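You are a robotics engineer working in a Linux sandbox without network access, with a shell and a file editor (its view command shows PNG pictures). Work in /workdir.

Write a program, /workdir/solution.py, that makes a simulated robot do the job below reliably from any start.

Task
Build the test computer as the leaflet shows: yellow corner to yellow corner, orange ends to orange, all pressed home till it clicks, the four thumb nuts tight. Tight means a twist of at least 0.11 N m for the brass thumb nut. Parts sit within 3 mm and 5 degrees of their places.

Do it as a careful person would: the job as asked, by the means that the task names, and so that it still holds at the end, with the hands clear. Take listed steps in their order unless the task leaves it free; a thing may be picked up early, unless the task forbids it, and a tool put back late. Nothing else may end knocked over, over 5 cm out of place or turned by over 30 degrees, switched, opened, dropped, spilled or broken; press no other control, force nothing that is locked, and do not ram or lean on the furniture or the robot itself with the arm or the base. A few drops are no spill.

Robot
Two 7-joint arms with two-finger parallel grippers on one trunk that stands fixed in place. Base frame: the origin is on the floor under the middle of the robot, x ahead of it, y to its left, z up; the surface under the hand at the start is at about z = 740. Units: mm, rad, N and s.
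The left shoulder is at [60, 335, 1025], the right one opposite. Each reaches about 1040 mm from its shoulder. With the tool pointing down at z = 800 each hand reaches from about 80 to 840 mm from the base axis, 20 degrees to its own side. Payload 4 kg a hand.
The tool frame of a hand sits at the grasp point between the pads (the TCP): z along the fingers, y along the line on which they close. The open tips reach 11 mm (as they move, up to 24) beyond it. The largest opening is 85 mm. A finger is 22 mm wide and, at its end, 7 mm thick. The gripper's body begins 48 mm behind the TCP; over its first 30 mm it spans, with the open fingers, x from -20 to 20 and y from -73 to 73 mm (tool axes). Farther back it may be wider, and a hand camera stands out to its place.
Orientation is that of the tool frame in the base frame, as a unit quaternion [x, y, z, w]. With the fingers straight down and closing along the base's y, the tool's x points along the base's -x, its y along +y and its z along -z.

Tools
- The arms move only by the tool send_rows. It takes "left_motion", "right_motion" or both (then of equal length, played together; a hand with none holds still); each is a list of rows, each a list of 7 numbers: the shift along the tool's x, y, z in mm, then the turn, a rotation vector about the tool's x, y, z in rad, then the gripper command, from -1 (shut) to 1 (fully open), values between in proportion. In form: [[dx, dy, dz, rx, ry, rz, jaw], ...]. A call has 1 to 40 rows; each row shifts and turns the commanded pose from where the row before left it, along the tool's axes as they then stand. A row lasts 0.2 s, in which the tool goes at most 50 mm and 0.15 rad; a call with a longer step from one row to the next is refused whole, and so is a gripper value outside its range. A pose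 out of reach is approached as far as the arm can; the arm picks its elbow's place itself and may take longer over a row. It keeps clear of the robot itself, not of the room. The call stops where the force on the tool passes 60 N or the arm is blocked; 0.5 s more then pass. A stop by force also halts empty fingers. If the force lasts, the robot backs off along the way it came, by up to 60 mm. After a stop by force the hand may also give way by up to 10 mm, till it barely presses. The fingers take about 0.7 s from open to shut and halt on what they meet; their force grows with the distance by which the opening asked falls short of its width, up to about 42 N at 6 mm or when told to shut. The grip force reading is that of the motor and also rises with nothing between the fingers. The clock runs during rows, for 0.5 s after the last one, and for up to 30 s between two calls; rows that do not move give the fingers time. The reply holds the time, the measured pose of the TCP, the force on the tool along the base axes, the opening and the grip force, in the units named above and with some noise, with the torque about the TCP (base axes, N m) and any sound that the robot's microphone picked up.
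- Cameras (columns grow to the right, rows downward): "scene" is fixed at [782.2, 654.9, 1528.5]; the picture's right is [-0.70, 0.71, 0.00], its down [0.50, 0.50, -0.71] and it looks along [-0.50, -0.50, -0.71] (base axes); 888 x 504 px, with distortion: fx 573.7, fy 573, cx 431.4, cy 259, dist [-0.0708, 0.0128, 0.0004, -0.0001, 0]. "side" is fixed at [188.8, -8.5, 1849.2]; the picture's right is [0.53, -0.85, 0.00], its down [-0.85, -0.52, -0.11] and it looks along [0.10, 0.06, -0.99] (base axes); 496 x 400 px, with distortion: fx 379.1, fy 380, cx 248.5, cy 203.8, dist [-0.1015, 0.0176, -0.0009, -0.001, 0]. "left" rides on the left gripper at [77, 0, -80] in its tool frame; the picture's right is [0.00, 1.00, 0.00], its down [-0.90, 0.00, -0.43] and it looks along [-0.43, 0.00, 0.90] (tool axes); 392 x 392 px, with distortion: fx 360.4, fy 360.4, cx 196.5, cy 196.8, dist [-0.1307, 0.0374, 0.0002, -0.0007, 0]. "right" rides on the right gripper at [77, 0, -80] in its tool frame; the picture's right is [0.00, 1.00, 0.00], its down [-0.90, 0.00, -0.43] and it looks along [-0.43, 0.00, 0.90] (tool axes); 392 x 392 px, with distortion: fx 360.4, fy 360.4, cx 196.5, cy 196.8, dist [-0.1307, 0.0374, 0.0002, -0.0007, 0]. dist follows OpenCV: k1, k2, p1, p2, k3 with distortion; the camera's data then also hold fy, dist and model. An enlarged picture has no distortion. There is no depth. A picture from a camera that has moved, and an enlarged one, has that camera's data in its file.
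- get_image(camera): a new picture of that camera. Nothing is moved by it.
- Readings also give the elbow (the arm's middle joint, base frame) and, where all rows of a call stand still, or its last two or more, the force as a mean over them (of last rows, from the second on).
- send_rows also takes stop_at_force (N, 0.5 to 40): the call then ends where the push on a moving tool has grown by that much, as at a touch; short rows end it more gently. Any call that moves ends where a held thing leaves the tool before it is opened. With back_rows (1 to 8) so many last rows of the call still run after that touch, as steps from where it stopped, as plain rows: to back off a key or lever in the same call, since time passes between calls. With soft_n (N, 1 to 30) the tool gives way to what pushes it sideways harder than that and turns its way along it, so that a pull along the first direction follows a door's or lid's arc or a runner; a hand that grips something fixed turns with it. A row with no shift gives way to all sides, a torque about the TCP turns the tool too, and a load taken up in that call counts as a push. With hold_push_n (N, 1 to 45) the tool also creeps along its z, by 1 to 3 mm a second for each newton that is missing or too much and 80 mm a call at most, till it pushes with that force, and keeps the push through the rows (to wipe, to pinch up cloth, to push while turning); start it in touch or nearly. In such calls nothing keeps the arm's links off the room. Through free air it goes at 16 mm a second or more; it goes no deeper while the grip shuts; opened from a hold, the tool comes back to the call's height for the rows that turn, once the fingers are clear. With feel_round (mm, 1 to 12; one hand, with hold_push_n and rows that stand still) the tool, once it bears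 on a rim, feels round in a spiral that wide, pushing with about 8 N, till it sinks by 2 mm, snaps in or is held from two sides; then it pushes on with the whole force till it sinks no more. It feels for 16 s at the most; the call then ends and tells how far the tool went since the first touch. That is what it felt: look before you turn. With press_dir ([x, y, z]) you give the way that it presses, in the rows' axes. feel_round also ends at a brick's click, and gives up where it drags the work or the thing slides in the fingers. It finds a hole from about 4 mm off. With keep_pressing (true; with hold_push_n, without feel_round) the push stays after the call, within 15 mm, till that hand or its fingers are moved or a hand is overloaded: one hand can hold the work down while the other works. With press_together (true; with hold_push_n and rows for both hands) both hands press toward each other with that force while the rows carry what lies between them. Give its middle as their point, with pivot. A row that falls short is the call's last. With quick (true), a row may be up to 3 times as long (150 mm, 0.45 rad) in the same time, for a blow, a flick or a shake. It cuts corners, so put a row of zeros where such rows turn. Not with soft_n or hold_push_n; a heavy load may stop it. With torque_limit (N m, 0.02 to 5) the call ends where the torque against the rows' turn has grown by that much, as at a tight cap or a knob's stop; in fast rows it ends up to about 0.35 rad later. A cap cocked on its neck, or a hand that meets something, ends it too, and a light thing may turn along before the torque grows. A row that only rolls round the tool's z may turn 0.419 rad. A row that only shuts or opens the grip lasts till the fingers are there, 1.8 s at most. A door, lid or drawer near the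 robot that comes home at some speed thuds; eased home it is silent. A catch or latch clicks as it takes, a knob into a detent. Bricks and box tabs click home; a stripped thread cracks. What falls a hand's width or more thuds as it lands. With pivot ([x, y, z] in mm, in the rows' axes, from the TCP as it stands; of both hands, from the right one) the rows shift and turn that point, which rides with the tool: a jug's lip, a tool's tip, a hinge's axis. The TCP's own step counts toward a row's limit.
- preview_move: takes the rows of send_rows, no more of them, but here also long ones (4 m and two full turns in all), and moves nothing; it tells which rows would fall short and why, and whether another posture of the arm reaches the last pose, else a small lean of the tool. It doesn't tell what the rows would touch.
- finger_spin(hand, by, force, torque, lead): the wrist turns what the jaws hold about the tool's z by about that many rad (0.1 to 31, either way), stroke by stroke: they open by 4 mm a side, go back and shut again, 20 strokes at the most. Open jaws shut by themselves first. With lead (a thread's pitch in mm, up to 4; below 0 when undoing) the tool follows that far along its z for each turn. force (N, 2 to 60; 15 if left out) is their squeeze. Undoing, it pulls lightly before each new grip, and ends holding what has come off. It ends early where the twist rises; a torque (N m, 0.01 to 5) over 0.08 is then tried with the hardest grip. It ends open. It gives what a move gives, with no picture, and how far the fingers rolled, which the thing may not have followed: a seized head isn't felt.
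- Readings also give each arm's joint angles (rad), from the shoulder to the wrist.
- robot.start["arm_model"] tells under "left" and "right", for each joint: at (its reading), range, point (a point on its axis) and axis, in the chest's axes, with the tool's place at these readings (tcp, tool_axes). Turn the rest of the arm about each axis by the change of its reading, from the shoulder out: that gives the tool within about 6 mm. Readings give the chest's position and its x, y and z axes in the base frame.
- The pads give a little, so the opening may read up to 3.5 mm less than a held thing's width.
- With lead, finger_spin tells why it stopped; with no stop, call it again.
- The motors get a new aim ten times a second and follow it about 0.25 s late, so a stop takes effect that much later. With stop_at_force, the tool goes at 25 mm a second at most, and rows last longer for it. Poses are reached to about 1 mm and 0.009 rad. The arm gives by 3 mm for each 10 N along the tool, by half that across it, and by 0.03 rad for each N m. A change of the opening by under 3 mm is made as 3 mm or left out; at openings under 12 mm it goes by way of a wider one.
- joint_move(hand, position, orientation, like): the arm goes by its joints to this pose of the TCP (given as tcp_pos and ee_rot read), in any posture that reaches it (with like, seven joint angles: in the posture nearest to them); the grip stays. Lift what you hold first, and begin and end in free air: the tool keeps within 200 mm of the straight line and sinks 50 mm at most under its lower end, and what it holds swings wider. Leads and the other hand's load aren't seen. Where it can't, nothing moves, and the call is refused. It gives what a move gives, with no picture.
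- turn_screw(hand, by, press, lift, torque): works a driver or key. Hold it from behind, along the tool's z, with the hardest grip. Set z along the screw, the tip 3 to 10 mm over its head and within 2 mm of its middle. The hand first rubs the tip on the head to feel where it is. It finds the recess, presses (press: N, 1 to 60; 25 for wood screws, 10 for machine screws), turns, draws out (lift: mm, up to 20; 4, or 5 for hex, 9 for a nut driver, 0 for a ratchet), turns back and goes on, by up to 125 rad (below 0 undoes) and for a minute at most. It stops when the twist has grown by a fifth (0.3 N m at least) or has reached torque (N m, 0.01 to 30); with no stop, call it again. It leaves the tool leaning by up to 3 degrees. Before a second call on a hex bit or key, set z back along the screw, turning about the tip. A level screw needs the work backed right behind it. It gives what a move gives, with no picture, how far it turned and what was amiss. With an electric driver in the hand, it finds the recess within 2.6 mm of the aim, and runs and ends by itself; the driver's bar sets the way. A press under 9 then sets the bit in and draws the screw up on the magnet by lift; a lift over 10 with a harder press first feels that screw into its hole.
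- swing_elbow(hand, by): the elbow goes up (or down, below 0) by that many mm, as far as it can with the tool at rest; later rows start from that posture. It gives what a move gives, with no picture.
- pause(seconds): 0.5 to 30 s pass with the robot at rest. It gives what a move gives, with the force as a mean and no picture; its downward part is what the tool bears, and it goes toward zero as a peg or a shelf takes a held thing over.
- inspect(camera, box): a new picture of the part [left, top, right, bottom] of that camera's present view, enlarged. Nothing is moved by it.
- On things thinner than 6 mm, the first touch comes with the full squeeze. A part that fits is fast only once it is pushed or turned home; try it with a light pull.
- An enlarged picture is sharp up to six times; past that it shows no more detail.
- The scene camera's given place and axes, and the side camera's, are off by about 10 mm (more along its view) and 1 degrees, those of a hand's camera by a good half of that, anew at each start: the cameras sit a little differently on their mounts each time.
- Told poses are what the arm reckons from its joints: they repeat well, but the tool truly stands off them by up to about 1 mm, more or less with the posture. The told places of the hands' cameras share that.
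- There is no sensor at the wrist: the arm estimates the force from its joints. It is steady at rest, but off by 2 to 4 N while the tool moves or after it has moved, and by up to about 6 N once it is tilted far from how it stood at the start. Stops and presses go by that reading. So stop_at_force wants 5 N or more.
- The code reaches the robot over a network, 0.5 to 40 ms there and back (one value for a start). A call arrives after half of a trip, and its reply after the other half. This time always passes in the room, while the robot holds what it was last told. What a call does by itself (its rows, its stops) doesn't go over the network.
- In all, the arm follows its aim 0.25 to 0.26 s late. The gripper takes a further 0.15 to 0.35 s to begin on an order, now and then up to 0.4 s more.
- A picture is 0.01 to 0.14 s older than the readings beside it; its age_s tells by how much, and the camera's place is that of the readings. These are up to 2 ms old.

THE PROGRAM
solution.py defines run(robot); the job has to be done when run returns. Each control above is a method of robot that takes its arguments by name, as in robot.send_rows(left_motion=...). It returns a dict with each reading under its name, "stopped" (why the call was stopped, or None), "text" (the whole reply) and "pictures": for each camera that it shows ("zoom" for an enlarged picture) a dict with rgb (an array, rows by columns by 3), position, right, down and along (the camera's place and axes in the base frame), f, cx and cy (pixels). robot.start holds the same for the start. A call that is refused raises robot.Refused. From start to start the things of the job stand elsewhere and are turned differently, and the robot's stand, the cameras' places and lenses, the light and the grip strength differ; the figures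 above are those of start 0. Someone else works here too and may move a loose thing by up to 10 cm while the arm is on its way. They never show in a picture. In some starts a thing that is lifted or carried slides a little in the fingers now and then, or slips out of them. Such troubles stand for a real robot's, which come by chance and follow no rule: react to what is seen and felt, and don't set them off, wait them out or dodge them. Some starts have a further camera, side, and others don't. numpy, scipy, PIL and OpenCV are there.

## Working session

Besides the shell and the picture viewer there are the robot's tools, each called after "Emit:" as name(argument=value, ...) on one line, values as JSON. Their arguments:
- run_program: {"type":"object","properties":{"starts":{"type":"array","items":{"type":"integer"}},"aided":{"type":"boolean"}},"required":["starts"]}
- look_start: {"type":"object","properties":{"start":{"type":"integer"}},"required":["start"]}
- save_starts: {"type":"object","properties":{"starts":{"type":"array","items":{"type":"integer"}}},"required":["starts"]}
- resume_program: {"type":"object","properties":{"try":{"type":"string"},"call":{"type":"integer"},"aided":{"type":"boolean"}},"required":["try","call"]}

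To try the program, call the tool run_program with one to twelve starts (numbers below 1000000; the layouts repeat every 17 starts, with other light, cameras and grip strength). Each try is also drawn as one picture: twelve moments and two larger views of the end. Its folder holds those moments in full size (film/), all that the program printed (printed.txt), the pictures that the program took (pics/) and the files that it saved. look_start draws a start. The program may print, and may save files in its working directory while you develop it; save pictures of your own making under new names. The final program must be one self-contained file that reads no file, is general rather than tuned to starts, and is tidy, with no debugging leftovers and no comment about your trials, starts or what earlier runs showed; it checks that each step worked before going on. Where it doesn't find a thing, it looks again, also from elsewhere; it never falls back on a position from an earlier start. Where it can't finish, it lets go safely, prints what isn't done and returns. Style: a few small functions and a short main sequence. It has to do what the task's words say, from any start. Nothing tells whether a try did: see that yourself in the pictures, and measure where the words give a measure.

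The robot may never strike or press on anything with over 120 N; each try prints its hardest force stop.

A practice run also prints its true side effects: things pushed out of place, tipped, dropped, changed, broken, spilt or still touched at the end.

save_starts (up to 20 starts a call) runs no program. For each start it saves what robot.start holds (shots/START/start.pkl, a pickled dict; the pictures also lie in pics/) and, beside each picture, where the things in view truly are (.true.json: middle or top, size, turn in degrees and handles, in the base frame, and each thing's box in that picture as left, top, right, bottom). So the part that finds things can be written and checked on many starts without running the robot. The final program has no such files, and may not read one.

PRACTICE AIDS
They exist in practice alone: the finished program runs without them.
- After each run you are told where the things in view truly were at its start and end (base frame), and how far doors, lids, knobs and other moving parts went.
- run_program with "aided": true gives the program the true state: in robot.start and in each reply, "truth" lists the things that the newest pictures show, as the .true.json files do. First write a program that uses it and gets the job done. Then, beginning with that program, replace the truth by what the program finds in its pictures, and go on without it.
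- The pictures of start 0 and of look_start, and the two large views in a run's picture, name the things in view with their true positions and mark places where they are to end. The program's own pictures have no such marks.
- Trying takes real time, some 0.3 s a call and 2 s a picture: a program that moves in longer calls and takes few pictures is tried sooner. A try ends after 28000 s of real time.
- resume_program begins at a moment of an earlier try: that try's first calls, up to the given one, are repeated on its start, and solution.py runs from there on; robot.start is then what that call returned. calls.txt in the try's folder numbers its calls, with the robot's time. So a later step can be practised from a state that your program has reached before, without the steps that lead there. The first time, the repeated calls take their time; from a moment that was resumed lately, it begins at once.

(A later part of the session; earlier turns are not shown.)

```bash
cd /workdir; cat w/src/c_vision.py w/src/d_arm.py
```

```text
# ---------------------------------------------------------------- pictures

# Ranges of hue, saturation and brightness against the picture as a whole.
COLOURS = {"red": ((-14, 9), (0.58, 1), (0.15, 9)), "orange": ((8, 32), (0.45, 1), (0.15, 9)), "gold": ((32, 66), (0.3, 1), (0.15, 9)),
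           "green": ((100, 180), (0.25, 1), (0.1, 9)), "blue": ((208, 250), (0.5, 1), (0.05, 9)), "teal": ((170, 230), (0.13, 0.5), (0.35, 9)),
           "pink": ((-35, 14), (0.2, 0.6), (0.4, 9)), "black": ((-60, 300), (0, 0.4), (0, 0.45)), "pale": ((-60, 300), (0, 0.17), (0.4, 9)),
           "grey": ((-60, 300), (0, 0.17), (0, 9))}


def cast(rgb):
    """A camera's colour cast, from the greyer half of a picture."""
    tints = (rgb / (rgb.mean(axis=2, keepdims=True) + 1e-3))[(rgb.min(axis=2) > 20) & (rgb.max(axis=2) < 250)]
    spread = np.ptp(tints, axis=1)
    return np.median(tints[spread <= np.median(spread)], axis=0)


class View:
    """An enlarged picture with the true pose of its camera."""

    def __init__(self, picture, pose, white, screens=()):
        self.rgb, self.pose, self.screens, self.masks = (picture["rgb"] / white).astype(np.float32), pose, list(screens), {}
        self.f, self.centre = picture["f"], np.array([picture["cx"], picture["cy"]]) - 0.5
        self.size = np.array(self.rgb.shape[1::-1])
        self.smooth = cv2.GaussianBlur(self.rgb, (0, 0), 0.9)
        self.slopes = [cv2.Sobel(22 * np.sqrt(self.smooth + 4), -1, *d, scale=1 / 8) for d in ((1, 0), (0, 1))]

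    def mask(self, colour):
        if not self.masks:
            hue, saturation, value = cv2.split(cv2.cvtColor(self.smooth, cv2.COLOR_RGB2HSV))
            channels = (hue + 60) % 360 - 60, saturation, value / np.percentile(value, 70)
            self.masks = {name: np.all([(low <= c) & (c <= high) for c, (low, high) in zip(channels, ranges)], axis=0) for name, ranges in COLOURS.items()}
        return self.masks[colour]

    def project(self, points):
        c = carry(inv(self.pose), points)
        return self.centre + self.f * c[..., :2] / np.maximum(c[..., 2:], 1.0)

    def inside(self, pixels, rim=3):
        return np.all((pixels > rim) & (pixels < self.size - 1 - rim), axis=-1)

    def on_level(self, pixels, z):
        """Where the rays through these pixels meet the height z."""
        flat = (np.asarray(pixels) - self.centre) / self.f
        ray = np.concatenate([flat, flat[..., :1] * 0 + 1], axis=-1) @ self.pose[:3, :3].T
        return self.pose[:3, 3] + ray * (z - self.pose[2, 3]) / ray[..., 2:]

    def shows(self, points, grow=0.15):
        """Which points are in the picture and not behind one of the known things."""
        shown = self.inside(self.project(points))
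        for solid, T in self.screens:
            back = inv(T)
            shown[shown] = ~solid.hides(carry(back, points[shown]), carry(back, self.pose[:3, 3]), grow)
        return shown

    def visible_edges(self, solid, T):
        eye = carry(inv(T), self.pose[:3, 3])
        points = solid.edge_points(solid.edges, eye)
        shown = self.shows(carry(T, points))
        shown[shown] = ~solid.hides(points[shown], eye)
        return solid.edges[shown]

    def trace(self, solid, T, rows):
        """The points of these edge rows, their pixels and their normals in the picture."""
        points = carry(T, solid.edge_points(rows, carry(inv(T), self.pose[:3, 3])))
        pixels = self.project(points)
        along = unit(self.project(points + 0.1 * rows[:, 4:7] @ T[:3, :3].T) - pixels)
        return points, pixels, along[:, ::-1] * (1, -1)

    def contrast(self, pixels, normals):
        """The slope of colour across the given normals, less that along the edges."""
        gx, gy = (sample(s, pixels) for s in self.slopes)
        nx, ny = normals[..., :1], normals[..., 1:]
        across, along = (np.sqrt(((gx * a + gy * b) ** 2).sum(-1)) for a, b in ((nx, ny), (ny, -nx)))
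        return np.maximum(across - along, 0)

    def nearest_edges(self, pixels, normals, reach):
        """Per pixel, how far along its normal the likeliest edge lies, and how distinct that is."""
        steps = np.arange(-int(reach) - 2, int(reach) + 3, dtype=np.float32)
        c = self.contrast(pixels[:, None] + steps[:, None] * normals[:, None], normals[:, None])
        before, here, after = c[:, :-2], c[:, 1:-1], c[:, 2:]
        distinct = here / (here + FAINT) * ((here >= before) & (here > after))
        best = (distinct * np.exp(-(steps[1:-1] / reach) ** 2)).argmax(1)
        before, here, after, distinct = (a[np.arange(len(c)), best] for a in (before, here, after, distinct))
        return steps[1:-1][best] + np.clip((after - before) / (4 * here - 2 * before - 2 * after + 1e-6), -1, 1), distinct


FAINT = 4.0


def sample(image, pixels):
    grid = np.asarray(pixels, np.float32).reshape(len(pixels), -1, 2)
    return cv2.remap(image, grid, None, cv2.INTER_LINEAR).reshape(*pixels.shape[:-1], *image.shape[2:])


def fit(solid, T, views, reach, loose=(20, 20, 20, 30, 30, 30), slack=0.02, rounds=12, axes=SAME):
    """Pull the pose T until the solid's edges lie on those in the views; give it with the share of edges met.

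    Edges are first sought within reach mm. The pose may leave T by about loose (mm and degrees, along the
    given axes), and each camera may be about slack mm beside its place.
    """
    first, offsets = T @ shift(*solid.middle), np.zeros((len(views), 2))
    root = np.kron(np.eye(2), axes[:3, :3].T @ T[:3, :3]) / np.r_[loose[:3], np.radians(loose[3:])][:, None]
    stiff = np.eye(6 + offsets.size) / slack ** 2
    stiff[:6, :6] = root.T @ root
    met = np.zeros(2)
    for count, left in enumerate(np.linspace(1, 0, rounds)):
        if count % 4 == 0:
            edges = [view.visible_edges(solid, T) for view in views]
        centre = T @ shift(*solid.middle)
        H, g = stiff, -stiff @ np.r_[untwist(inv(first) @ centre), offsets.ravel()]
        met = np.zeros(2)
        for k, view in enumerate(views):
            if len(edges[k]) < 5:
                continue
            points, pixels, normals = view.trace(solid, T, edges[k])
            ray = carry(inv(view.pose), points)
            scale = view.f / ray[:, 2].mean()
            window = 1.5 * max(reach * scale / 1.5, 1) ** left
            miss, distinct = view.nearest_edges(pixels + offsets[k] * scale, normals, window)
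            pull = np.c_[normals, -(normals * ray[:, :2]).sum(1) / ray[:, 2]] * view.f / ray[:, 2:]
            pull = pull @ view.pose[:3, :3].T @ T[:3, :3]
            J = np.zeros((len(points), len(g)))
            J[:, :6] = np.c_[pull, np.cross(carry(inv(centre), points), pull)]
            J[:, 6 + 2 * k:8 + 2 * k] = normals * scale
            weight = distinct ** 2 / (1 + (2 * miss / window) ** 2) / (window ** 2 * 4)
            H, g = H + J.T @ (J * weight[:, None]), g + J.T @ (weight * miss)
            met += (distinct * np.exp(-(miss / max(1.5, 0.15 * scale)) ** 2)).sum(), len(points)
        step = np.linalg.solve(H, g)
        T, offsets = centre @ twist(step) @ shift(*-solid.middle), offsets + step[6:].reshape(-1, 2)
    return T, met[0] / max(met[1], 30)


def colouring(solid, T, views, cue=None):
    """A factor of about 1 or less for how well the solid's colours show in the views; the cue must be in sight."""
    points, names = solid.patches
    counts = {name: np.array([3.0 * (name != cue), 3]) for name in solid.painted}
    for view in views:
        shown = view.shows(carry(T, points)) & ~solid.hides(points, carry(inv(T), view.pose[:3, 3]))
        x, y = view.project(carry(T, points[shown])).round().astype(int).T
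        for name, count in counts.items():
            met = view.mask(name)[y, x][names[shown] == name]
            count += met.sum(), len(met)
    shares = {name: met / seen for name, (met, seen) in counts.items()}
    return (0.35 + 0.8 * np.mean(list(shares.values()))) * min(0.3 + 2 * shares.get(cue, 1), 1)


def evidence(view, colours, size):
    """Maps, at size pixels a cell, of what speaks for an edge in each of eight directions and for each colour."""
    kernel, maps = np.ones((int(size) // 2 * 2 + 1,) * 2, np.uint8), []
    for a in np.arange(8) * np.pi / 8:
        across, along = (np.linalg.norm(view.slopes[0] * np.cos(b) + view.slopes[1] * np.sin(b), axis=2) for b in (a, a + np.pi / 2))
        strength = np.maximum(across - 1.5 * along, 0).astype(np.float32)
        spread = cv2.GaussianBlur(cv2.dilate(strength / (strength + 2 * FAINT), kernel), (0, 0), size / 2.5)
        maps.append(spread - 0.6 * cv2.blur(spread, (int(5 * size),) * 2) - 0.1)
    for mask in map(view.mask, colours):
        reward = min(-np.log(mask.mean() + 1e-3) / 3, 1)
        maps.append(PAINT * (cv2.blur(mask.astype(np.float32), kernel.shape) * (reward + 0.5) - 0.5))
    return np.array([cv2.resize(100 * m, None, fx=1 / size, fy=1 / size, interpolation=cv2.INTER_AREA) for m in maps], np.int8)


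PAINT = 0.7


def match_table(view, solid, poses, size, span):
    """For each pose, the evidence for it when it is shifted by up to span cells in the picture."""
    pad, few = 2 * span + 1, len(poses) > 99
    maps = np.pad(evidence(view, solid.painted, size), ((0, 0), (pad, pad), (pad, pad)))
    windows = np.lib.stride_tricks.sliding_window_view(maps, (pad, pad), axis=(1, 2))
    rows = solid.edges[np.random.default_rng(0).permutation(len(solid.edges))[:240 if few else 2000]]
    patches = solid.patches[0][::4 if few else 1]
    paints = 8 + np.arange(len(solid.patches[0]))[::4 if few else 1] // 150
    table = []
    for batch in np.array_split(poses, len(poses) // 200 + 1):
        R, t = batch[:, :3, :3], batch[:, None, :3, 3]
        eyes = (view.pose[:3, 3] - t) @ R
        points = np.concatenate([solid.edge_points(rows, eyes[:, 0]), np.tile(patches, (len(batch), 1, 1))], axis=1)
        shown = ~solid.hides(points, eyes)
        points = points @ R.transpose(0, 2, 1) + t
        shown[shown] = view.shows(points[shown])
        pixels = view.project(points)
        along = view.project(points[:, :len(rows)] + 0.1 * rows[:, 4:7] @ R.transpose(0, 2, 1)) - pixels[:, :len(rows)]
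        kinds = np.c_[np.round(np.arctan2(along[..., 0], -along[..., 1]) * 8 / np.pi).astype(int) % 8, np.tile(paints, (len(batch), 1))]
        x, y = np.moveaxis(((pixels + 0.5) / size).astype(int) + span + 1, -1, 0)
        table += [windows[kinds[i, k], y[i, k], x[i, k]].sum(0, np.float32) for i, k in enumerate(shown)]
    return np.array(table)


def search(solid, poses, views, reach, cell, best=1, axes=SAME):
    """The poses, shifted by up to reach (mm along each of the axes), that match the views best."""
    poses = np.array(poses)
    moves = np.array(list(itertools.product(*[cell * np.arange(-(r // cell), r // cell + 1) for r in reach]))) @ axes[:3, :3].T
    middle, scores = np.mean([carry(T, solid.middle) for T in poses], axis=0), 0
    for view in views:
        size = cell * view.f / carry(inv(view.pose), middle)[2]
        cells = np.round((view.project(middle + moves) - view.project(middle)) / size).astype(int)
        span = np.abs(cells).max()
        scores += match_table(view, solid, poses, size, span)[:, cells[:, 1] + span, cells[:, 0] + span]
    return [shift(*moves[scores[i].argmax()]) @ poses[i] for i in np.argsort(-scores.max(1))[:best]]


@functools.cache
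def attitudes(rolls):
    """Turns that point z everywhere, each rolled about z through so many degrees."""
    tilts = np.degrees(np.arccos(np.linspace(1, -1, 170)))
    return np.array([turn("z", 137.5 * k) @ turn("y", tilt) @ turn("z", roll) for k, tilt in enumerate(tilts) for roll in range(0, rolls, 15)])


WOBBLES = np.array([twist((0, 0, 0, *v)) for v in itertools.product(np.radians(np.arange(-24, 25, 8)), repeat=3)])


def recognise(part, views, clue, likelihood):
    """The pose, however it is turned, in which the part lies with the clue's colour on the clue's ray; with its score."""
    def unlike(T, others, degrees):
        return all(apart(T, other @ turn("z", angle))[1] > degrees for other in others for angle in part.turns)

    solid, fits, tried, turns = part.solid, [], [], attitudes(360 // len(part.turns))
    cell, anchor = solid.radius / 9, solid.paint(clue.colour).mean(0)
    heights = -((solid.corners - anchor) @ turns[:, 2, :3].T).min(0)
    poses = np.array([shift(*clue.spot + clue.rise * height) @ R for R, height in zip(turns, heights)]) @ shift(*-anchor)
    for reach, step, distinct in [(6 + 4 * cell, cell, 22)] + [(3 * cell, cell / 2, 7)] * 6:
        guesses = []
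        for T in search(solid, poses, views, (reach, reach, min(reach, 12 + step)), step, 60):
            if len(guesses) < 8 and unlike(T, guesses, distinct):
                guesses.append(T)
        for T in guesses:
            T, score = fit(solid, T, views, 1.5 * step, slack=0.6)
            fits.append((T, score * colouring(solid, T, views, clue.colour) * likelihood(part, T)))
        fits.sort(key=lambda found: -found[1])
        fresh = [T for T, _ in fits if unlike(T, tried, 14)]
        if not fresh or tried and not 0.2 < fits[0][1] < 0.6:
            break
        tried.append(fresh[0])
        poses = fresh[0] @ shift(*solid.middle) @ WOBBLES @ shift(*-solid.middle)
    return fits[0]


# ---------------------------------------------------------------- one arm with its gripper and camera

class Linkage:
    """The kinematics of one arm, in the base frame."""

    def __init__(self, start, side):
        model, chest = start["arm_model"][side], np.array(start["chest position"])
        self.zero, self.limits = np.array(model["at"]), np.array(model["range"])
        self.points, self.axes = np.array(model["point"]) + chest, unit(np.array(model["axis"]))
        self.tool = shift(*(chest + model["tcp"]))
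        self.tool[:3, :3] = np.array(model["tool_axes"]).T
        self.shoulder = self.points[1]

    def forward(self, q):
        """The tool's pose, and a point and the direction of each joint's axis."""
        turns = Rotation.from_rotvec(self.axes * (q - self.zero)[:, None]).as_matrix()
        R, t, points, axes = np.eye(3), np.zeros(3), np.zeros((7, 3)), np.zeros((7, 3))
        for i in range(7):
            points[i], axes[i] = R @ self.points[i] + t, R @ self.axes[i]
            R = R @ turns[i]
            t = points[i] - R @ self.points[i]
        T = shift(*t)
        T[:3, :3] = R
        return T @ self.tool, points, axes

    def solve(self, T):
        """Joint angles with the elbow up that reach T well inside their ranges, or None."""
        wrist = carry(T, (0, 0, -310)) - self.shoulder
        length = np.linalg.norm(wrist)
        if not 255 < length < 722:
            return None
        bend = np.arccos((length ** 2 - 421 ** 2 - 314 ** 2) / (2 * 421 * 314))
        lean = np.arccos(wrist[2] / length) - np.arcsin(314 * np.sin(bend) / length)
        q = np.array([np.arctan2(wrist[1], wrist[0]) * self.axes[0, 2], lean, 0, bend, 0, np.pi - lean - bend, 0])
        for _ in range(25):
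            now, points, axes = self.forward(q)
            error = np.r_[(T[:3, 3] - now[:3, 3]) / 300, untwist(T @ inv(now))[3:]]
            if np.abs(error).max() < 1e-3:
                q = (q + np.pi) % (2 * np.pi) - np.pi
                if q[5] < 0:
                    q[4:] = (q[4:] * (1, -1, 1) + (2 * np.pi, np.pi, 2 * np.pi)) % (2 * np.pi) - np.pi
                room = np.minimum(q - self.limits[:, 0], self.limits[:, 1] - q)
                return q if np.all(room > (0.3, 0.2, 0, 0.04, 0.3, 0.1, 0.25)) and q[5] > 0.3 else None
            J = np.delete(np.c_[np.cross(axes, now[:3, 3] - points) / 300, axes], 2, axis=0)
            step = np.linalg.solve(J @ J.T + 1e-3 * np.eye(6), J @ error)
            q += np.insert(step / max(1, np.abs(step).max()), 2, 0)
        return None

    def limbs(self, q):
        """The upper arm and the forearm as boxes."""
        _, points, axes = self.forward(q)
        rows = []
        for A, B, hinge in ((points[1], points[3], axes[1]), (points[3], points[5], axes[3])):
            along = unit(B - A)
            across = unit(np.cross(along, hinge))
            rows.append(np.r_[(A + B) / 2, 48, 68, np.linalg.norm(B - A) / 2 + 45, across, np.cross(along, across), along])
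        return np.array(rows)

    def raised(self, T, height):
        """The pose that much higher, drawn in as far as the arm's length asks."""
        wrist = carry(T, (0, 0, -310)) + (0, 0, height) - self.shoulder
        excess = np.linalg.norm(wrist[:2]) - np.sqrt(max(715 ** 2 - wrist[2] ** 2, 0))
        return shift(*-unit(wrist[:2]) * np.clip(excess, 0, height), height) @ T

    def sweep(self, A, qa, B, qb):
        """Tool poses with their joint angles from A to B, along a straight line in joint angles."""
        fine = [self.forward(qa + (qb - qa) * s)[0] for s in np.linspace(0, 1, 9)]
        n = int(max(max(d / 45, a / 7.8) for d, a in map(apart, fine, fine[1:])) * 8) + 1
        first, last = untwist(inv(fine[0]) @ A), untwist(inv(fine[-1]) @ B)
        return [(self.forward(qa + (qb - qa) * s)[0] @ twist(first + (last - first) * s), qa + (qb - qa) * s) for s in np.linspace(0, 1, n + 1)[1:]]


MOUNT = shift(77, 0, -80) @ turn("y", -25.45) @ turn("z", 90)
REST, BERTH = np.array([-0.4, 0.05, 0, 1.65, 0, 1.44, 0]), Solid([box(230, 230, (-310, 125))])


def bare(narrow, wide):
    """The solids of an empty gripper, with their poses in the tool's frame."""
    return [(fingers(narrow, wide), SAME), (WRIST, SAME)]


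class Link:
    """The robot with its latest readings."""

    def __init__(self, robot):
        self.robot, self.readings, self.clicks = robot, robot.start, 0

    def act(self, control, **arguments):
        try:
            self.readings = getattr(self.robot, control)(**arguments)
        except self.robot.Refused as refusal:
            raise Trouble(f"{control} was refused: {refusal}")
        self.clicks += len(re.findall("snap|click", str(self.readings.get("heard"))))
        return self.readings


class Hand:
    def __init__(self, link, side):
        self.link, self.side = link, side
        self.arm = Linkage(link.readings, side)
        self.lens = link.readings["pictures"][side]
        self.mount, self.white, self.opening, self.tare = MOUNT, cast(self.lens["rgb"]), 85.0, 0.0
        self.part = self.move = self.held = self.barred = None

    def read(self, name):
        return np.array(self.link.readings[f"{self.side}_{name}"], float)

    def tool(self):
        T = shift(*self.read("tcp_pos"))
        T[:3, :3] = Rotation.from_quat(self.read("ee_rot")).as_matrix()
        return T

    def send(self, steps, **options):
        rows = [[*map(float, step), self.opening / 42.5 - 1] for step in steps]
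        reply = self.link.act("send_rows", **{f"{self.side}_motion": rows}, **options)
        if self.part and self.read("width") < 1.5:
            part, self.part = self.part, None
            part.last = self.tool() @ self.held
            raise Trouble(f"the {part.name} has left the fingers")
        return reply

    def follow(self, poses, stride=48, rest=1, **options):
        """Move through the poses; gives the last reply."""
        poses, steps = [self.tool(), *poses], []
        for A, B in zip(poses, poses[1:]):
            v = untwist(inv(A) @ B)
            n = int(np.ceil(max(np.linalg.norm(v[:3]) / stride, np.linalg.norm(v[3:]) / 0.145) - 1e-4))
            steps += [np.r_[v[:3] / n @ twist(v * i / n)[:3, :3], v[3:] / n] for i in range(n)]
        steps += [np.zeros(6)] * max(rest, not steps)
        for i in range(0, len(steps), 40):
            reply = self.send(steps[i:i + 40], **options)
            if reply["stopped"]:
                break
        return reply

    def settle(self, T):
        """Go to T in a straight line, take out what is left of the error and note the force that reads there."""
        for _ in range(3):
            self.follow([T], stride=12)
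            distance, angle = apart(self.tool(), T)
            if distance < 0.35 and angle < 0.3:
                break
        self.tare = self.read("ft_force")[2]

    def feel(self, T, force, stride=1.2):
        """Creep toward T till the push has grown by force; tells whether it did."""
        return bool(self.follow([T], stride, rest=0, stop_at_force=force)["stopped"])

    def push(self, force):
        """Bear straight down with that force."""
        self.send([np.zeros(6)] * 3, hold_push_n=force, press_dir=(-self.tool()[2, :3]).tolist())

    def comes_free(self):
        """Pull lightly upward; tells whether what is held follows, else eases off again."""
        start = self.tool()
        self.follow([shift(z=6.5) @ start], stride=3, rest=3)
        if self.read("ft_force")[2] > self.tare - 9:
            return True
        self.follow([start], stride=3)
        self.push(5)
        return False

    def resting_place(self):
        return self.arm.forward(np.r_[REST[:6], np.clip(self.read("joint angles")[6], -2.5, 2.5)])[0]

    def cross(self, poses, stride):
        """Follow a long way in stages, raising the elbow wherever it has sunk."""
        for stage in np.array_split(poses, len(poses) // 22 + 1):
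            if len(poses) > 6 and abs(self.read("joint angles")[2]) > 0.5:
                self.link.act("swing_elbow", hand=self.side, by=300)
            stopped = self.follow(stage, stride)["stopped"]
            if stopped:
                self.follow([], rest=4)
                raise Trouble(f"the {self.side} arm was stopped: {stopped}")

    def load(self, with_part=True):
        """The solids that ride with the tool, with their poses in its frame."""
        width = round(float(self.read("width")))
        return bare(width, width) + ([(self.part.solid, self.held)] if self.part and with_part else [])

    def boxes(self):
        return np.vstack([self.arm.limbs(self.read("joint angles")), *(solid.at(self.tool() @ T) for solid, T in self.load())])

    def set_jaws(self, opening):
        if opening != self.opening:
            self.opening = float(opening)
            self.send([np.zeros(6)])

    def look(self, point, radius, screens=()):
        """An enlarged picture of a ball round the point."""
        ray = carry(inv(self.tool() @ self.mount), point)
        flat, (k1, k2) = ray[:2] / ray[2], self.lens["dist"][:2]
        square = min(flat @ flat, 1.0)
        centre = self.lens["f"] * flat * (1 + k1 * square + k2 * square ** 2) + (self.lens["cx"], self.lens["cy"])
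        size = np.array(self.lens["rgb"].shape[1::-1])
        half = np.clip(self.lens["f"] * radius / ray[2], 32, size.min() / 2)
        centre = np.clip(centre, half, size - half)
        window = [int(round(v)) for v in (*(centre - half), *(centre + half))]
        picture = self.link.robot.inspect(camera=self.side, box=window)["pictures"]["zoom"]
        T = shift(*self.read("tcp_pos"))
        T[:3, :3] = Rotation.from_matrix(np.c_[picture["right"], picture["down"], picture["along"]] @ MOUNT[:3, :3].T).as_matrix()
        view = View(picture, T @ self.mount, self.white, screens)
        view.hand, view.tool = self, T
        return view


def viewpoint(point, distance, bearing, slant):
    """The tool pose from which the camera sees the point, looking toward bearing at slant degrees from plumb."""
    return shift(*point) @ turn("z", bearing) @ turn("y", -slant) @ DOWN @ turn("z", 90) @ shift(z=-distance) @ inv(MOUNT)
```

```bash
cd /workdir; cat w/src/e_bench.py w/src/f_find.py
```

```text
# ---------------------------------------------------------------- the bench and the ways across it

BRUSH = 1.2  # by how much a fingertip may brush the mat or the table
ALOFT = 895  # the height from which an empty hand passes over the tallest part


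class Bench:
    """What is known so far: the frame of the seated board, the parts and the hands."""

    def __init__(self, robot):
        self.link = Link(robot)
        self.hands = [Hand(self.link, side) for side in ("left", "right")]
        self.parts, self.frame = kit_parts(), None
        self.leaflet = LEAFLET_STRIP, shift(200, 0, TABLE) @ turn("y", -66)
        self.board, self.active, self.before = self.parts[0], None, None
        for hand in self.hands:
            self.other(hand).barred = np.vstack([hand.arm.limbs(REST), BERTH.at(hand.arm.forward(REST)[0])])

    def other(self, hand):
        return self.hands[hand is self.hands[0]]

    def things(self, *without):
        """Solids with their poses: the furnishings and the parts that lie or sit somewhere."""
        known = [(TRUNK, SAME)] + [(p.solid, p.pose) for p in self.parts if p.pose is not None and p not in without]
        if self.frame is None:
            return known + [(UNSEEN, SAME)]
        fixed = (PLATE, SAME), (HOLDERS, SAME), (FLOORING, shift(z=-BRUSH)), (FURNITURE, SAME), self.leaflet
        return known + [(solid, self.frame @ T) for solid, T in fixed]

    def carried(self, *without):
        return [(solid, hand.tool() @ T) for hand in self.hands for solid, T in hand.load(hand.part not in without)]

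    def obstacles(self, *without):
        return np.vstack([solid.at(T) for solid, T in self.things(*without)])

    def goals(self, part):
        return [(self.board.pose if self.board.seated else self.frame) @ part.seat @ turn("z", degrees) for degrees in part.turns]

    def goal(self, part, near):
        return min(self.goals(part), key=lambda goal: apart(goal, near)[1])

    def in_place(self, part, T):
        """Whether a part at T sits in its place, though it may not be fast yet."""
        offset = inv(self.goal(part, T)) @ T
        yaw, tilt = apart(SAME, offset)[1] * (part.solid is not NUT), 180 - slant(offset)
        return np.linalg.norm(offset[:2, 3]) < 2.5 and offset[2, 3] < 2.5 + NUT_REST * (part.solid is NUT) and max(yaw, tilt) < 4

    def likelihood(self, part, T):
        """A factor for how well a part can be at T: neither sunk into a known thing nor afloat."""
        pieces, obstacles = part.solid.at(T), self.obstacles(part)
        core = pieces[[pieces[:, 3:6].prod(1).argmax()]]
        core[:, 3:6] *= 0.4
        sunk = gaps(core, obstacles)[0] < -0.5 and np.any(np.array(apart(T, self.goal(part, T))) > (10, 20))
        return 0.3 if sunk else 0.6 if gaps(pieces, obstacles)[0] > 4 else 1

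    def screens(self, hand, point, radius, *without):
        """The pieces of known things that may hide a ball round the point from the hand's camera."""
        eye, near = (hand.tool() @ hand.mount)[:3, 3], []
        for solid, T in self.things(*without) + self.carried(*without):
            start, end = carry(inv(T), [eye, point])
            line = np.linspace(start, end, 12)[:, None]
            away = np.linalg.norm(np.maximum(np.abs(line - solid.pieces[:, :3]) - solid.pieces[:, 3:6], 0), axis=2)
            close = (away < np.linspace(10, radius + 10, 12)[:, None]).any(0)
            if close.any() and solid not in (FLOORING, FURNITURE, UNSEEN, WRIST, *without):
                near.append((Solid(solid.pieces[close]), T))
        return near

    def look(self, hand, point, radius, *without):
        return hand.look(point, radius, self.screens(hand, point, radius * 1.4, *without))


def clearance(T, obstacles, load):
    return min(gaps(solid.at(T @ place), obstacles)[0] - 6 * (solid is WRIST) for solid, place in load)


def room(hand, T, obstacles, load, q=None, own=3):
    """The least gap round the load and the arm with the tool at T; below zero if out of reach."""
    gap = clearance(T, obstacles, load)
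    if gap > -1:
        q = hand.arm.solve(T) if q is None else q
        gap = -99 if q is None else min(gap, gaps(hand.arm.limbs(q), obstacles[own:])[0] - 10)
    return gap


def posture(hand, T, obstacles):
    """The joint angles at T, if there, backed off and raised the arm is clear of things and of the other's resting place."""
    for P in (T @ shift(z=-50), hand.arm.raised(T, 40), T):
        q = hand.arm.solve(P)
        if q is None or q[0] > 1.25:
            return None
        limbs = hand.arm.limbs(q)
        if gaps(limbs, obstacles[3:]) < 12 or gaps(np.vstack([limbs, WRIST.at(P)]), hand.barred) < 20:
            return None
    return q


def effort(hand, *postures):
    """How much the arm has to swing to go through these postures, and to reach across the trunk."""
    swings = np.abs(np.diff([hand.read("joint angles"), *postures], axis=0)).max(1)
    return swings.sum() + 15 * sum(max(q[0] - 0.55, 0) for q in postures)


def line(A, B, step=15):
    v = untwist(inv(A) @ B)
    return [A @ twist(v * s) for s in np.linspace(0, 1, int(max(np.linalg.norm(v[:3]), 150 * np.linalg.norm(v[3:])) / step) + 2)[1:]]


def route(bench, hand, T, margin):
    """Tool poses that lead to T, by that margin over whatever is in between; None if there is no such way."""
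    start, load, q, obstacles = hand.tool(), hand.load(), hand.read("joint angles"), bench.obstacles()
    other, ends = bench.other(hand).boxes(), ((start, q), (T, hand.arm.solve(T)))
    tight = [min(room(hand, P, obstacles, load, angles), 10) - 1 for P, angles in ends]
    parted = min(margin, *(room(hand, P, other, load, angles, 0) - 1 for P, angles in ends))

    def free(P, angles, need=None):
        need = need or min(margin, *(gap + max(apart(P, end)[0] - 15, 0) / 8 for gap, end in zip(tight, (start, T))))
        return room(hand, P, obstacles, load, angles) > need and room(hand, P, other, load, angles, 0) > parted

    aloft = ALOFT if not hand.part and apart(start, T)[0] > 100 else 0
    for level in sorted(min(start[2, 3], T[2, 3]) + np.arange(0, 360, 20), key=lambda level: level < aloft) if tight[1] > -2 else ():
        A, B = (hand.arm.raised(P, max(level - P[2, 3], 0)) for P in (start, T))
        qa, qb = q if level <= start[2, 3] else hand.arm.solve(A), hand.arm.solve(B)
        if qa is not None and qb is not None:
            across = hand.arm.sweep(A, qa, B, qb)
            plumb = [(P, qa, min(tight[0], 2.5)) for P in line(start, A)] + [(P, qb, min(tight[1], 2.5)) for P in line(B, T)]
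            if all(free(*step) for step in across + plumb):
                return [A, *(P for P, _ in across), T]
    return None


def pass_to(bench, hand, T):
    """Take the tool toward T, slowly if the only way is narrow; tells whether there was a way."""
    for margin, stride in ((20, 48), (6, 15)):
        if way := route(bench, hand, T, margin):
            hand.cross(way, stride)
            return True
    return False


def park(bench, hand):
    if apart(hand.tool(), hand.resting_place())[0] > 20:
        pass_to(bench, hand, hand.resting_place())


def travel(bench, hand, T):
    """Bring the tool to T through free air, with the other arm out of the way unless it holds something."""
    if hand.arm.solve(T) is None:
        raise Trouble(f"out of the {hand.side} arm's reach")
    bench.active = hand
    if not bench.other(hand).part:
        park(bench, bench.other(hand))
    if room(hand, T, bench.other(hand).boxes(), hand.load(), own=0) < 2:
        raise Trouble("the other arm is in the way")
    for _ in range(3):
        if not pass_to(bench, hand, T):
            raise Trouble(f"no free way for the {hand.side} arm")
        distance, angle = apart(hand.tool(), T)
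        if distance < 3 and angle < 2:
            return
    raise Trouble(f"the {hand.side} arm did not arrive")


# ---------------------------------------------------------------- finding things

SEEN, RECOGNISED, CLEAR = 0.28, 0.36, 0.43  # scores of a fit
STATIONS = [(x, y, MAT) for x in (-110, 130) for y in (-330, -110, 110, 330)]
Clue = collections.namedtuple("Clue", "area colour spot rise")


def fit_mount(hand):
    """How the camera sits on the gripper, from the look of the open fingers; with the score of that fit."""
    views = [hand.look(carry(hand.tool(), (4, side * 45, -6)), 26) for side in (-1, 1)]
    for view in views:
        view.pose = SAME
    found = [inv(MOUNT) @ PAD_AXES]
    for depth, reach, cell in ((24, 12, 0.8), (4, 2, 0.4)):
        found = search(OPEN_PADS, [shift(z=d) @ found[0] for d in np.linspace(-depth, depth, 25)], views, (reach, reach, 0), cell, 3)
    guesses = [T @ shift(y=along) for T in found for along in (-5, 0, 5)]
    T, score = max((fit(OPEN_PADS, T, views, 1, (10, 10, 10, 2, 2, 2), 0.001, 16) for T in guesses), key=lambda found: found[1])
    return PAD_AXES @ inv(T), score


def calibrate(hand):
    """Roll the hand till its fingers stand out from what is behind them, and learn the camera's place."""
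    q, fits = hand.read("joint angles"), []
    hand.follow([], rest=3)
    for roll in np.sign(q[6]) * np.array([1.6, 0.6, -0.4, -1.4, -2.4]):
        fits.append(fit_mount(hand))
        if fits[-1][1] > CLEAR + 0.03:
            break
        hand.follow([hand.arm.forward(np.r_[q[:6], roll])[0]], rest=3)
    hand.mount, score = max(fits, key=lambda found: found[1])
    if score < SEEN:
        raise Trouble(f"the {hand.side} camera does not show its fingers")


def take_post(bench, hand, T):
    """Bring an empty hand to rest at T, with its fingers wide open."""
    travel(bench, hand, T)
    hand.opening = 85
    hand.follow([], rest=1 + 4 * (hand.read("width") < 80))


def visit(bench, point, distance, bearings, slants, without):
    """Take a camera to a free viewpoint with the point in sight; gives that hand and the bearing it looks toward."""
    obstacles, options = bench.obstacles(), []
    for hand, (rank, degrees), bearing in itertools.product(bench.hands, enumerate(slants), bearings):
        T = viewpoint(point, distance, bearing, degrees)
        q = None if hand.part else hand.arm.solve(T)
        if q is not None:
            options.append((rank + effort(hand, q) + (hand is not bench.active), hand, bearing, T))
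    holders = [(solid, hand.tool() @ P) for hand in bench.hands if hand.part for solid, P in hand.load(False)]
    screens = [(solid, inv(P)) for solid, P in bench.things(*without) + holders if solid not in (UNSEEN, FLOORING, *without)]
    for _, hand, bearing, T in sorted(options, key=lambda option: option[0]):
        eye = (T @ hand.mount)[:3, 3]
        hidden = any(solid.hides(*carry(back, [[point + 12 * unit(eye - point)], [eye]]), 2)[0] for solid, back in screens)
        if not hidden and clearance(T, obstacles, bare(0, 85)) > 12 and posture(hand, T, obstacles) is not None:
            with contextlib.suppress(Trouble):
                take_post(bench, hand, T)
                return hand, bearing
    return None, None


def survey(bench, point, radius, count, *without, slants=(35, 45, 25, 12), bearings=ROUND):
    """Views of a ball round the point from up to count different sides."""
    views = []
    for _ in range(count):
        hand, bearing = visit(bench, point, min(245 + radius, 380), bearings, slants, without)
        if hand is None:
            break
        views.append(bench.look(hand, point, radius, *without))
        bearings = [other for other in bearings if abs((other - bearing + 180) % 360 - 180) > 59]
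    return views


def refit(bench, hand, solid, T, loose, reach=1.5, without=(), axes=SAME, focus=None):
    """Look at a solid that is within reach mm of T; gives its fitted pose and the score of the fit."""
    point, radius = focus or (carry(T, solid.middle), solid.radius + reach + 3)
    view, guesses = bench.look(hand, point, radius, *without), [T]
    if axes is SAME and slant(view.pose) > 55:
        axes = view.pose
    if reach > 2:
        tiles = [shift(*axes[:3, :2] @ place) @ T for place in itertools.product((-reach / 1.5, 0, reach / 1.5), repeat=2)]
        guesses += search(solid, tiles, [view], (reach / 3, reach / 3, 0), reach / 6.1, 3, axes)
    fits = [fit(solid, guess, [view], min(reach, 2), loose, rounds=16, axes=axes) for guess in guesses]
    return max(fits, key=lambda found: found[1] - apart(found[0], T)[0] / 60)


def find_kit(bench):
    """Spot the mat with its holders in a whole picture, then measure the plate from close by."""
    tiles = [shift(x, y, 740 - TABLE) @ turn("z", a) for x in range(240, 720, 70) for y in range(-560, 500, 70) for a in range(-24, 25, 4)]
    for camera, first in sorted(bench.link.robot.start["pictures"].items(), key=lambda item: item[0] != "scene"):
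        picture = bench.link.robot.inspect(camera=camera, box=[0, 0, *first["rgb"].shape[1::-1]])["pictures"]["zoom"]
        pose = shift(*picture["position"])
        pose[:3, :3] = np.c_[picture["right"], picture["down"], picture["along"]]
        bench.frame = T = search(KIT, tiles, [View(picture, pose, cast(picture["rgb"]))], (40, 40, 0), 10)[0]
        views = survey(bench, carry(T, (10, -12, -14)), 200, 3, PLATE, HOLDERS)
        for solid, span, cell in ((KIT, 4, 6), (PLATE, 1, 2.5)) if views else ():
            poses = [T @ shift(4 * cell * x, 4 * cell * y, 2 * cell * z) @ turn("z", cell * k / 3)
                     for x in range(-span, span + 1) for y in range(-span, span + 1) for z in (-1, 0, 1) for k in range(-2, 3)]
            T = search(solid, poses, views, (2 * cell, 2 * cell, 0), cell)[0]
        bench.frame, score = fit(PLATE, T, views, 4, (20, 20, 20, 0.001, 0.001, 5), 0.5, 20)
        if score > CLEAR:
            return
    raise Trouble("the test frame was not found")


def find_leaflet(bench):
    """Narrow the strip behind the mat, which the hands keep out of, down to where the leaflet stands."""
    views = [view for y in (-190, 190) for view in survey(bench, carry(bench.frame, (200, y, TABLE)), 200, 1, LEAFLET_STRIP)]
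    guesses = [bench.frame @ shift(235, y, TABLE) @ turn("z", a) @ turn("y", -slope)
               for y in range(-150, 151, 30) for a in range(-10, 11, 2) for slope in range(40, 71, 5)]
    if len(views) == 2:
        T, score = fit(LEAFLET, search(LEAFLET, guesses, views, (40, 16, 0), 4)[0], views, 6, (20, 20, 3, 1, 5, 5), 0.5, 20)
        if score > CLEAR:
            bench.leaflet = LEAFLET_STAND, inv(bench.frame) @ T @ turn("y", -6)


def confirm(bench, part):
    """Look closely whether the part is where it is thought to be; if not, it counts as lost."""
    solid, score = part.solid, 0
    views = survey(bench, carry(part.pose, solid.middle), solid.radius + 12, 2, part)
    if views:
        guesses = [search(solid, [part.pose @ turn("z", degrees + off) for off in (-3, 0, 3)], views, (5, 5, 0), solid.radius / 50 + 0.3)[0]
                   for degrees in range(0, 360 // len(part.turns), 90)]
        T, score = max((fit(solid, guess, views, 1.5, (5, 5, 0.2, 3, 3, 5), 0.6) for guess in guesses),
                       key=lambda found: found[1] * colouring(solid, found[0], views))
    if score > RECOGNISED:
        part.pose = T
    else:
        part.lose()


def blobs(view, mask, level, colour):
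    """The connected patches of a mask as clues at that height, save for specks and thin lines."""
    eye = view.pose[:3, 3]
    scale = view.f * np.cos(np.radians(slant(view.pose))) / (eye[2] - level)
    mask = cv2.morphologyEx(mask.astype(np.uint8), cv2.MORPH_OPEN, np.ones((int(2.5 * scale) + 1,) * 2, np.uint8))
    _, _, stats, centres = cv2.connectedComponentsWithStats(mask)
    return [Clue(area, colour, spot, (eye - spot) / (eye - spot)[2]) for area, spot in zip(stats[1:, 4] / scale ** 2, view.on_level(centres[1:], level))]


def stains(bench, view, own, parts):
    """Patches of the parts' colours on the mat and the table that no known thing accounts for."""
    view.screens = [(solid, T) for solid, T in bench.things() + own if solid not in (WRIST, FLOORING, HOLDERS)]
    floor, found = bench.frame[2, 3] + TABLE + 5, []
    for colour in {colour for part in parts for colour in part.solid.painted} - {"pale"}:
        mask = view.mask(colour) & (view.mask("grey") | (colour != "black"))
        spots = view.on_level(np.c_[columns, rows], floor)
        mask[rows, columns] = view.shows(spots, 4) & (carry(inv(bench.frame), spots)[:, 0] > TABLE_EDGE + 1)
        found += blobs(view, mask, floor, colour)
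    return found


def remember_board(bench):
    """Keep a view from above of the test frame, to tell later what has come to lie on it."""
    seated = [part for part in bench.parts if part.seated]
    bench.before = next(iter(survey(bench, carry(bench.frame, PLATE.pieces[0, :3]), 165, 1, PLATE, *seated, slants=(4, 15))), None)


def changes(bench):
    """Patches on the test frame that look other than in the remembered view."""
    before, level, kernel = bench.before, bench.frame[2, 3], np.ones((3, 3), np.uint8)
    take_post(bench, before.hand, before.tool)
    view = before.hand.look(carry(bench.frame, PLATE.pieces[0, :3]), 165)
    spots = view.on_level(np.dstack(np.meshgrid(*map(np.arange, view.size))), level + 4)
    new, old = np.sqrt(view.smooth + 4), np.sqrt(sample(before.smooth, before.project(spots)) + 4)
    new *= np.median(old / new, axis=(0, 1))
    mask = np.maximum(new - cv2.dilate(old, kernel), cv2.erode(old, kernel) - new).max(2) > 0.85
    mask &= np.all(np.abs(carry(inv(bench.frame), spots) - PLATE.pieces[0, :3])[..., :2] < PLATE.pieces[0, 3:5] + 8, axis=2)
    return blobs(view, cv2.morphologyEx(mask.astype(np.uint8), cv2.MORPH_CLOSE, kernel, iterations=3), level, None)


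def missing(parts):
    return [part for part in parts if part.pose is None]


def suspects(parts, clue, least):
    """One missing part of each kind that could show as this clue, with at least that share of it in sight."""
    return list({part.solid: part for part in reversed(missing(parts)) if clue.colour in (None, *part.solid.painted)
                 and least < clue.area / np.sort(np.ptp(part.solid.paint(clue.colour), axis=0))[1:].prod() < 3}.values())


def examine(bench, parts, clue, least=RECOGNISED):
    radius = max(part.solid.radius for part in parts)
    views = survey(bench, clue.spot + clue.rise * radius / 2, 12 + 1.6 * radius, 3)
    if len(views) > 1:
        T, score, part = max(((*recognise(part, views, clue, bench.likelihood), part) for part in parts), key=lambda found: found[1])
        if score > (SEEN if part.large else least):
            part.pose = T


def comb(bench, parts, least, **sides):
    """Look over the bench for the missing parts, beginning where they last were."""
    places, tried, place = [carry(bench.frame, station) for station in STATIONS], [], None
    hints = [np.r_[carry(part.last, part.solid.middle)[:2], places[0][2]] for part in missing(parts) if part.last is not None]
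    while (hints or places) and missing(parts):
        place = hints.pop() if hints else places.pop(np.argmin([np.linalg.norm(other - (other if place is None else place)) for other in places]))
        for view in survey(bench, place, 200, 1, BOARD, PLATE, HOLDERS, **sides):
            own = bench.carried()
            while fresh := [clue for clue in stains(bench, view, own, parts) if suspects(parts, clue, least)
                            and all(np.linalg.norm(clue.spot - other.spot) > 12 for other in tried)]:
                tried.append(min(fresh, key=lambda clue: np.linalg.norm(clue.spot - place) / clue.area))
                examine(bench, suspects(parts, tried[-1], least), tried[-1])


def locate(bench, parts):
    """Search for the missing parts: where they were left, on the test frame, then all over the bench from several sides."""
    for part in missing(parts):
        if part.last is not None and bench.likelihood(part, part.last) == 1:
            corners = carry(part.last, part.solid.corners)
            examine(bench, [part], Clue(0, None, np.r_[corners.mean(0)[:2], corners[:, 2].min()], np.eye(3)[2]))
    for clue in sorted(changes(bench), key=lambda clue: -clue.area)[:3] if bench.before and missing(parts) else ():
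        if suspects(parts, clue, 0.1):
            examine(bench, suspects(parts, clue, 0.1), clue, SEEN)
    for least, slants, bearings in ((0.25, (8, 20, 32), ROUND), (0.15, (30, 20, 40), ROUND[:6]), (0.1, (30, 20, 40), ROUND[6:])):
        comb(bench, parts, least, slants=slants, bearings=bearings)


def watch(bench):
    """Make sure that the tall loose parts are still where they were, as the hands pass close by them."""
    tall = [part for part in bench.parts if part.solid in (COOLER, FAN, CARD) and part.pose is not None and not part.seated]
    views = tall and survey(bench, np.mean([carry(part.pose, part.solid.middle) for part in tall], axis=0), 200, 1, *tall, slants=(20, 8, 32))
    for part, view in itertools.product(tall, views):
        view.screens = [(solid, T) for solid, T in bench.things(part) if solid not in (FLOORING, FURNITURE)]
        if fit(part.solid, part.pose, [view], 1.5, (1, 1, 0.1, 1, 1, 1), 0.5)[1] < CLEAR:
            confirm(bench, part)
    locate(bench, tall)


def take_stock(bench):
    """Find all the parts, the tall ones first, so that the hands keep clear of them."""
    for part in bench.parts:
        part.pose = None if part.home is None else bench.frame @ part.home
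    for large in (True, False):
        group = [part for part in bench.parts if part.large == large]
        for part in group:
            if part.pose is not None:
                confirm(bench, part)
        locate(bench, group)
```

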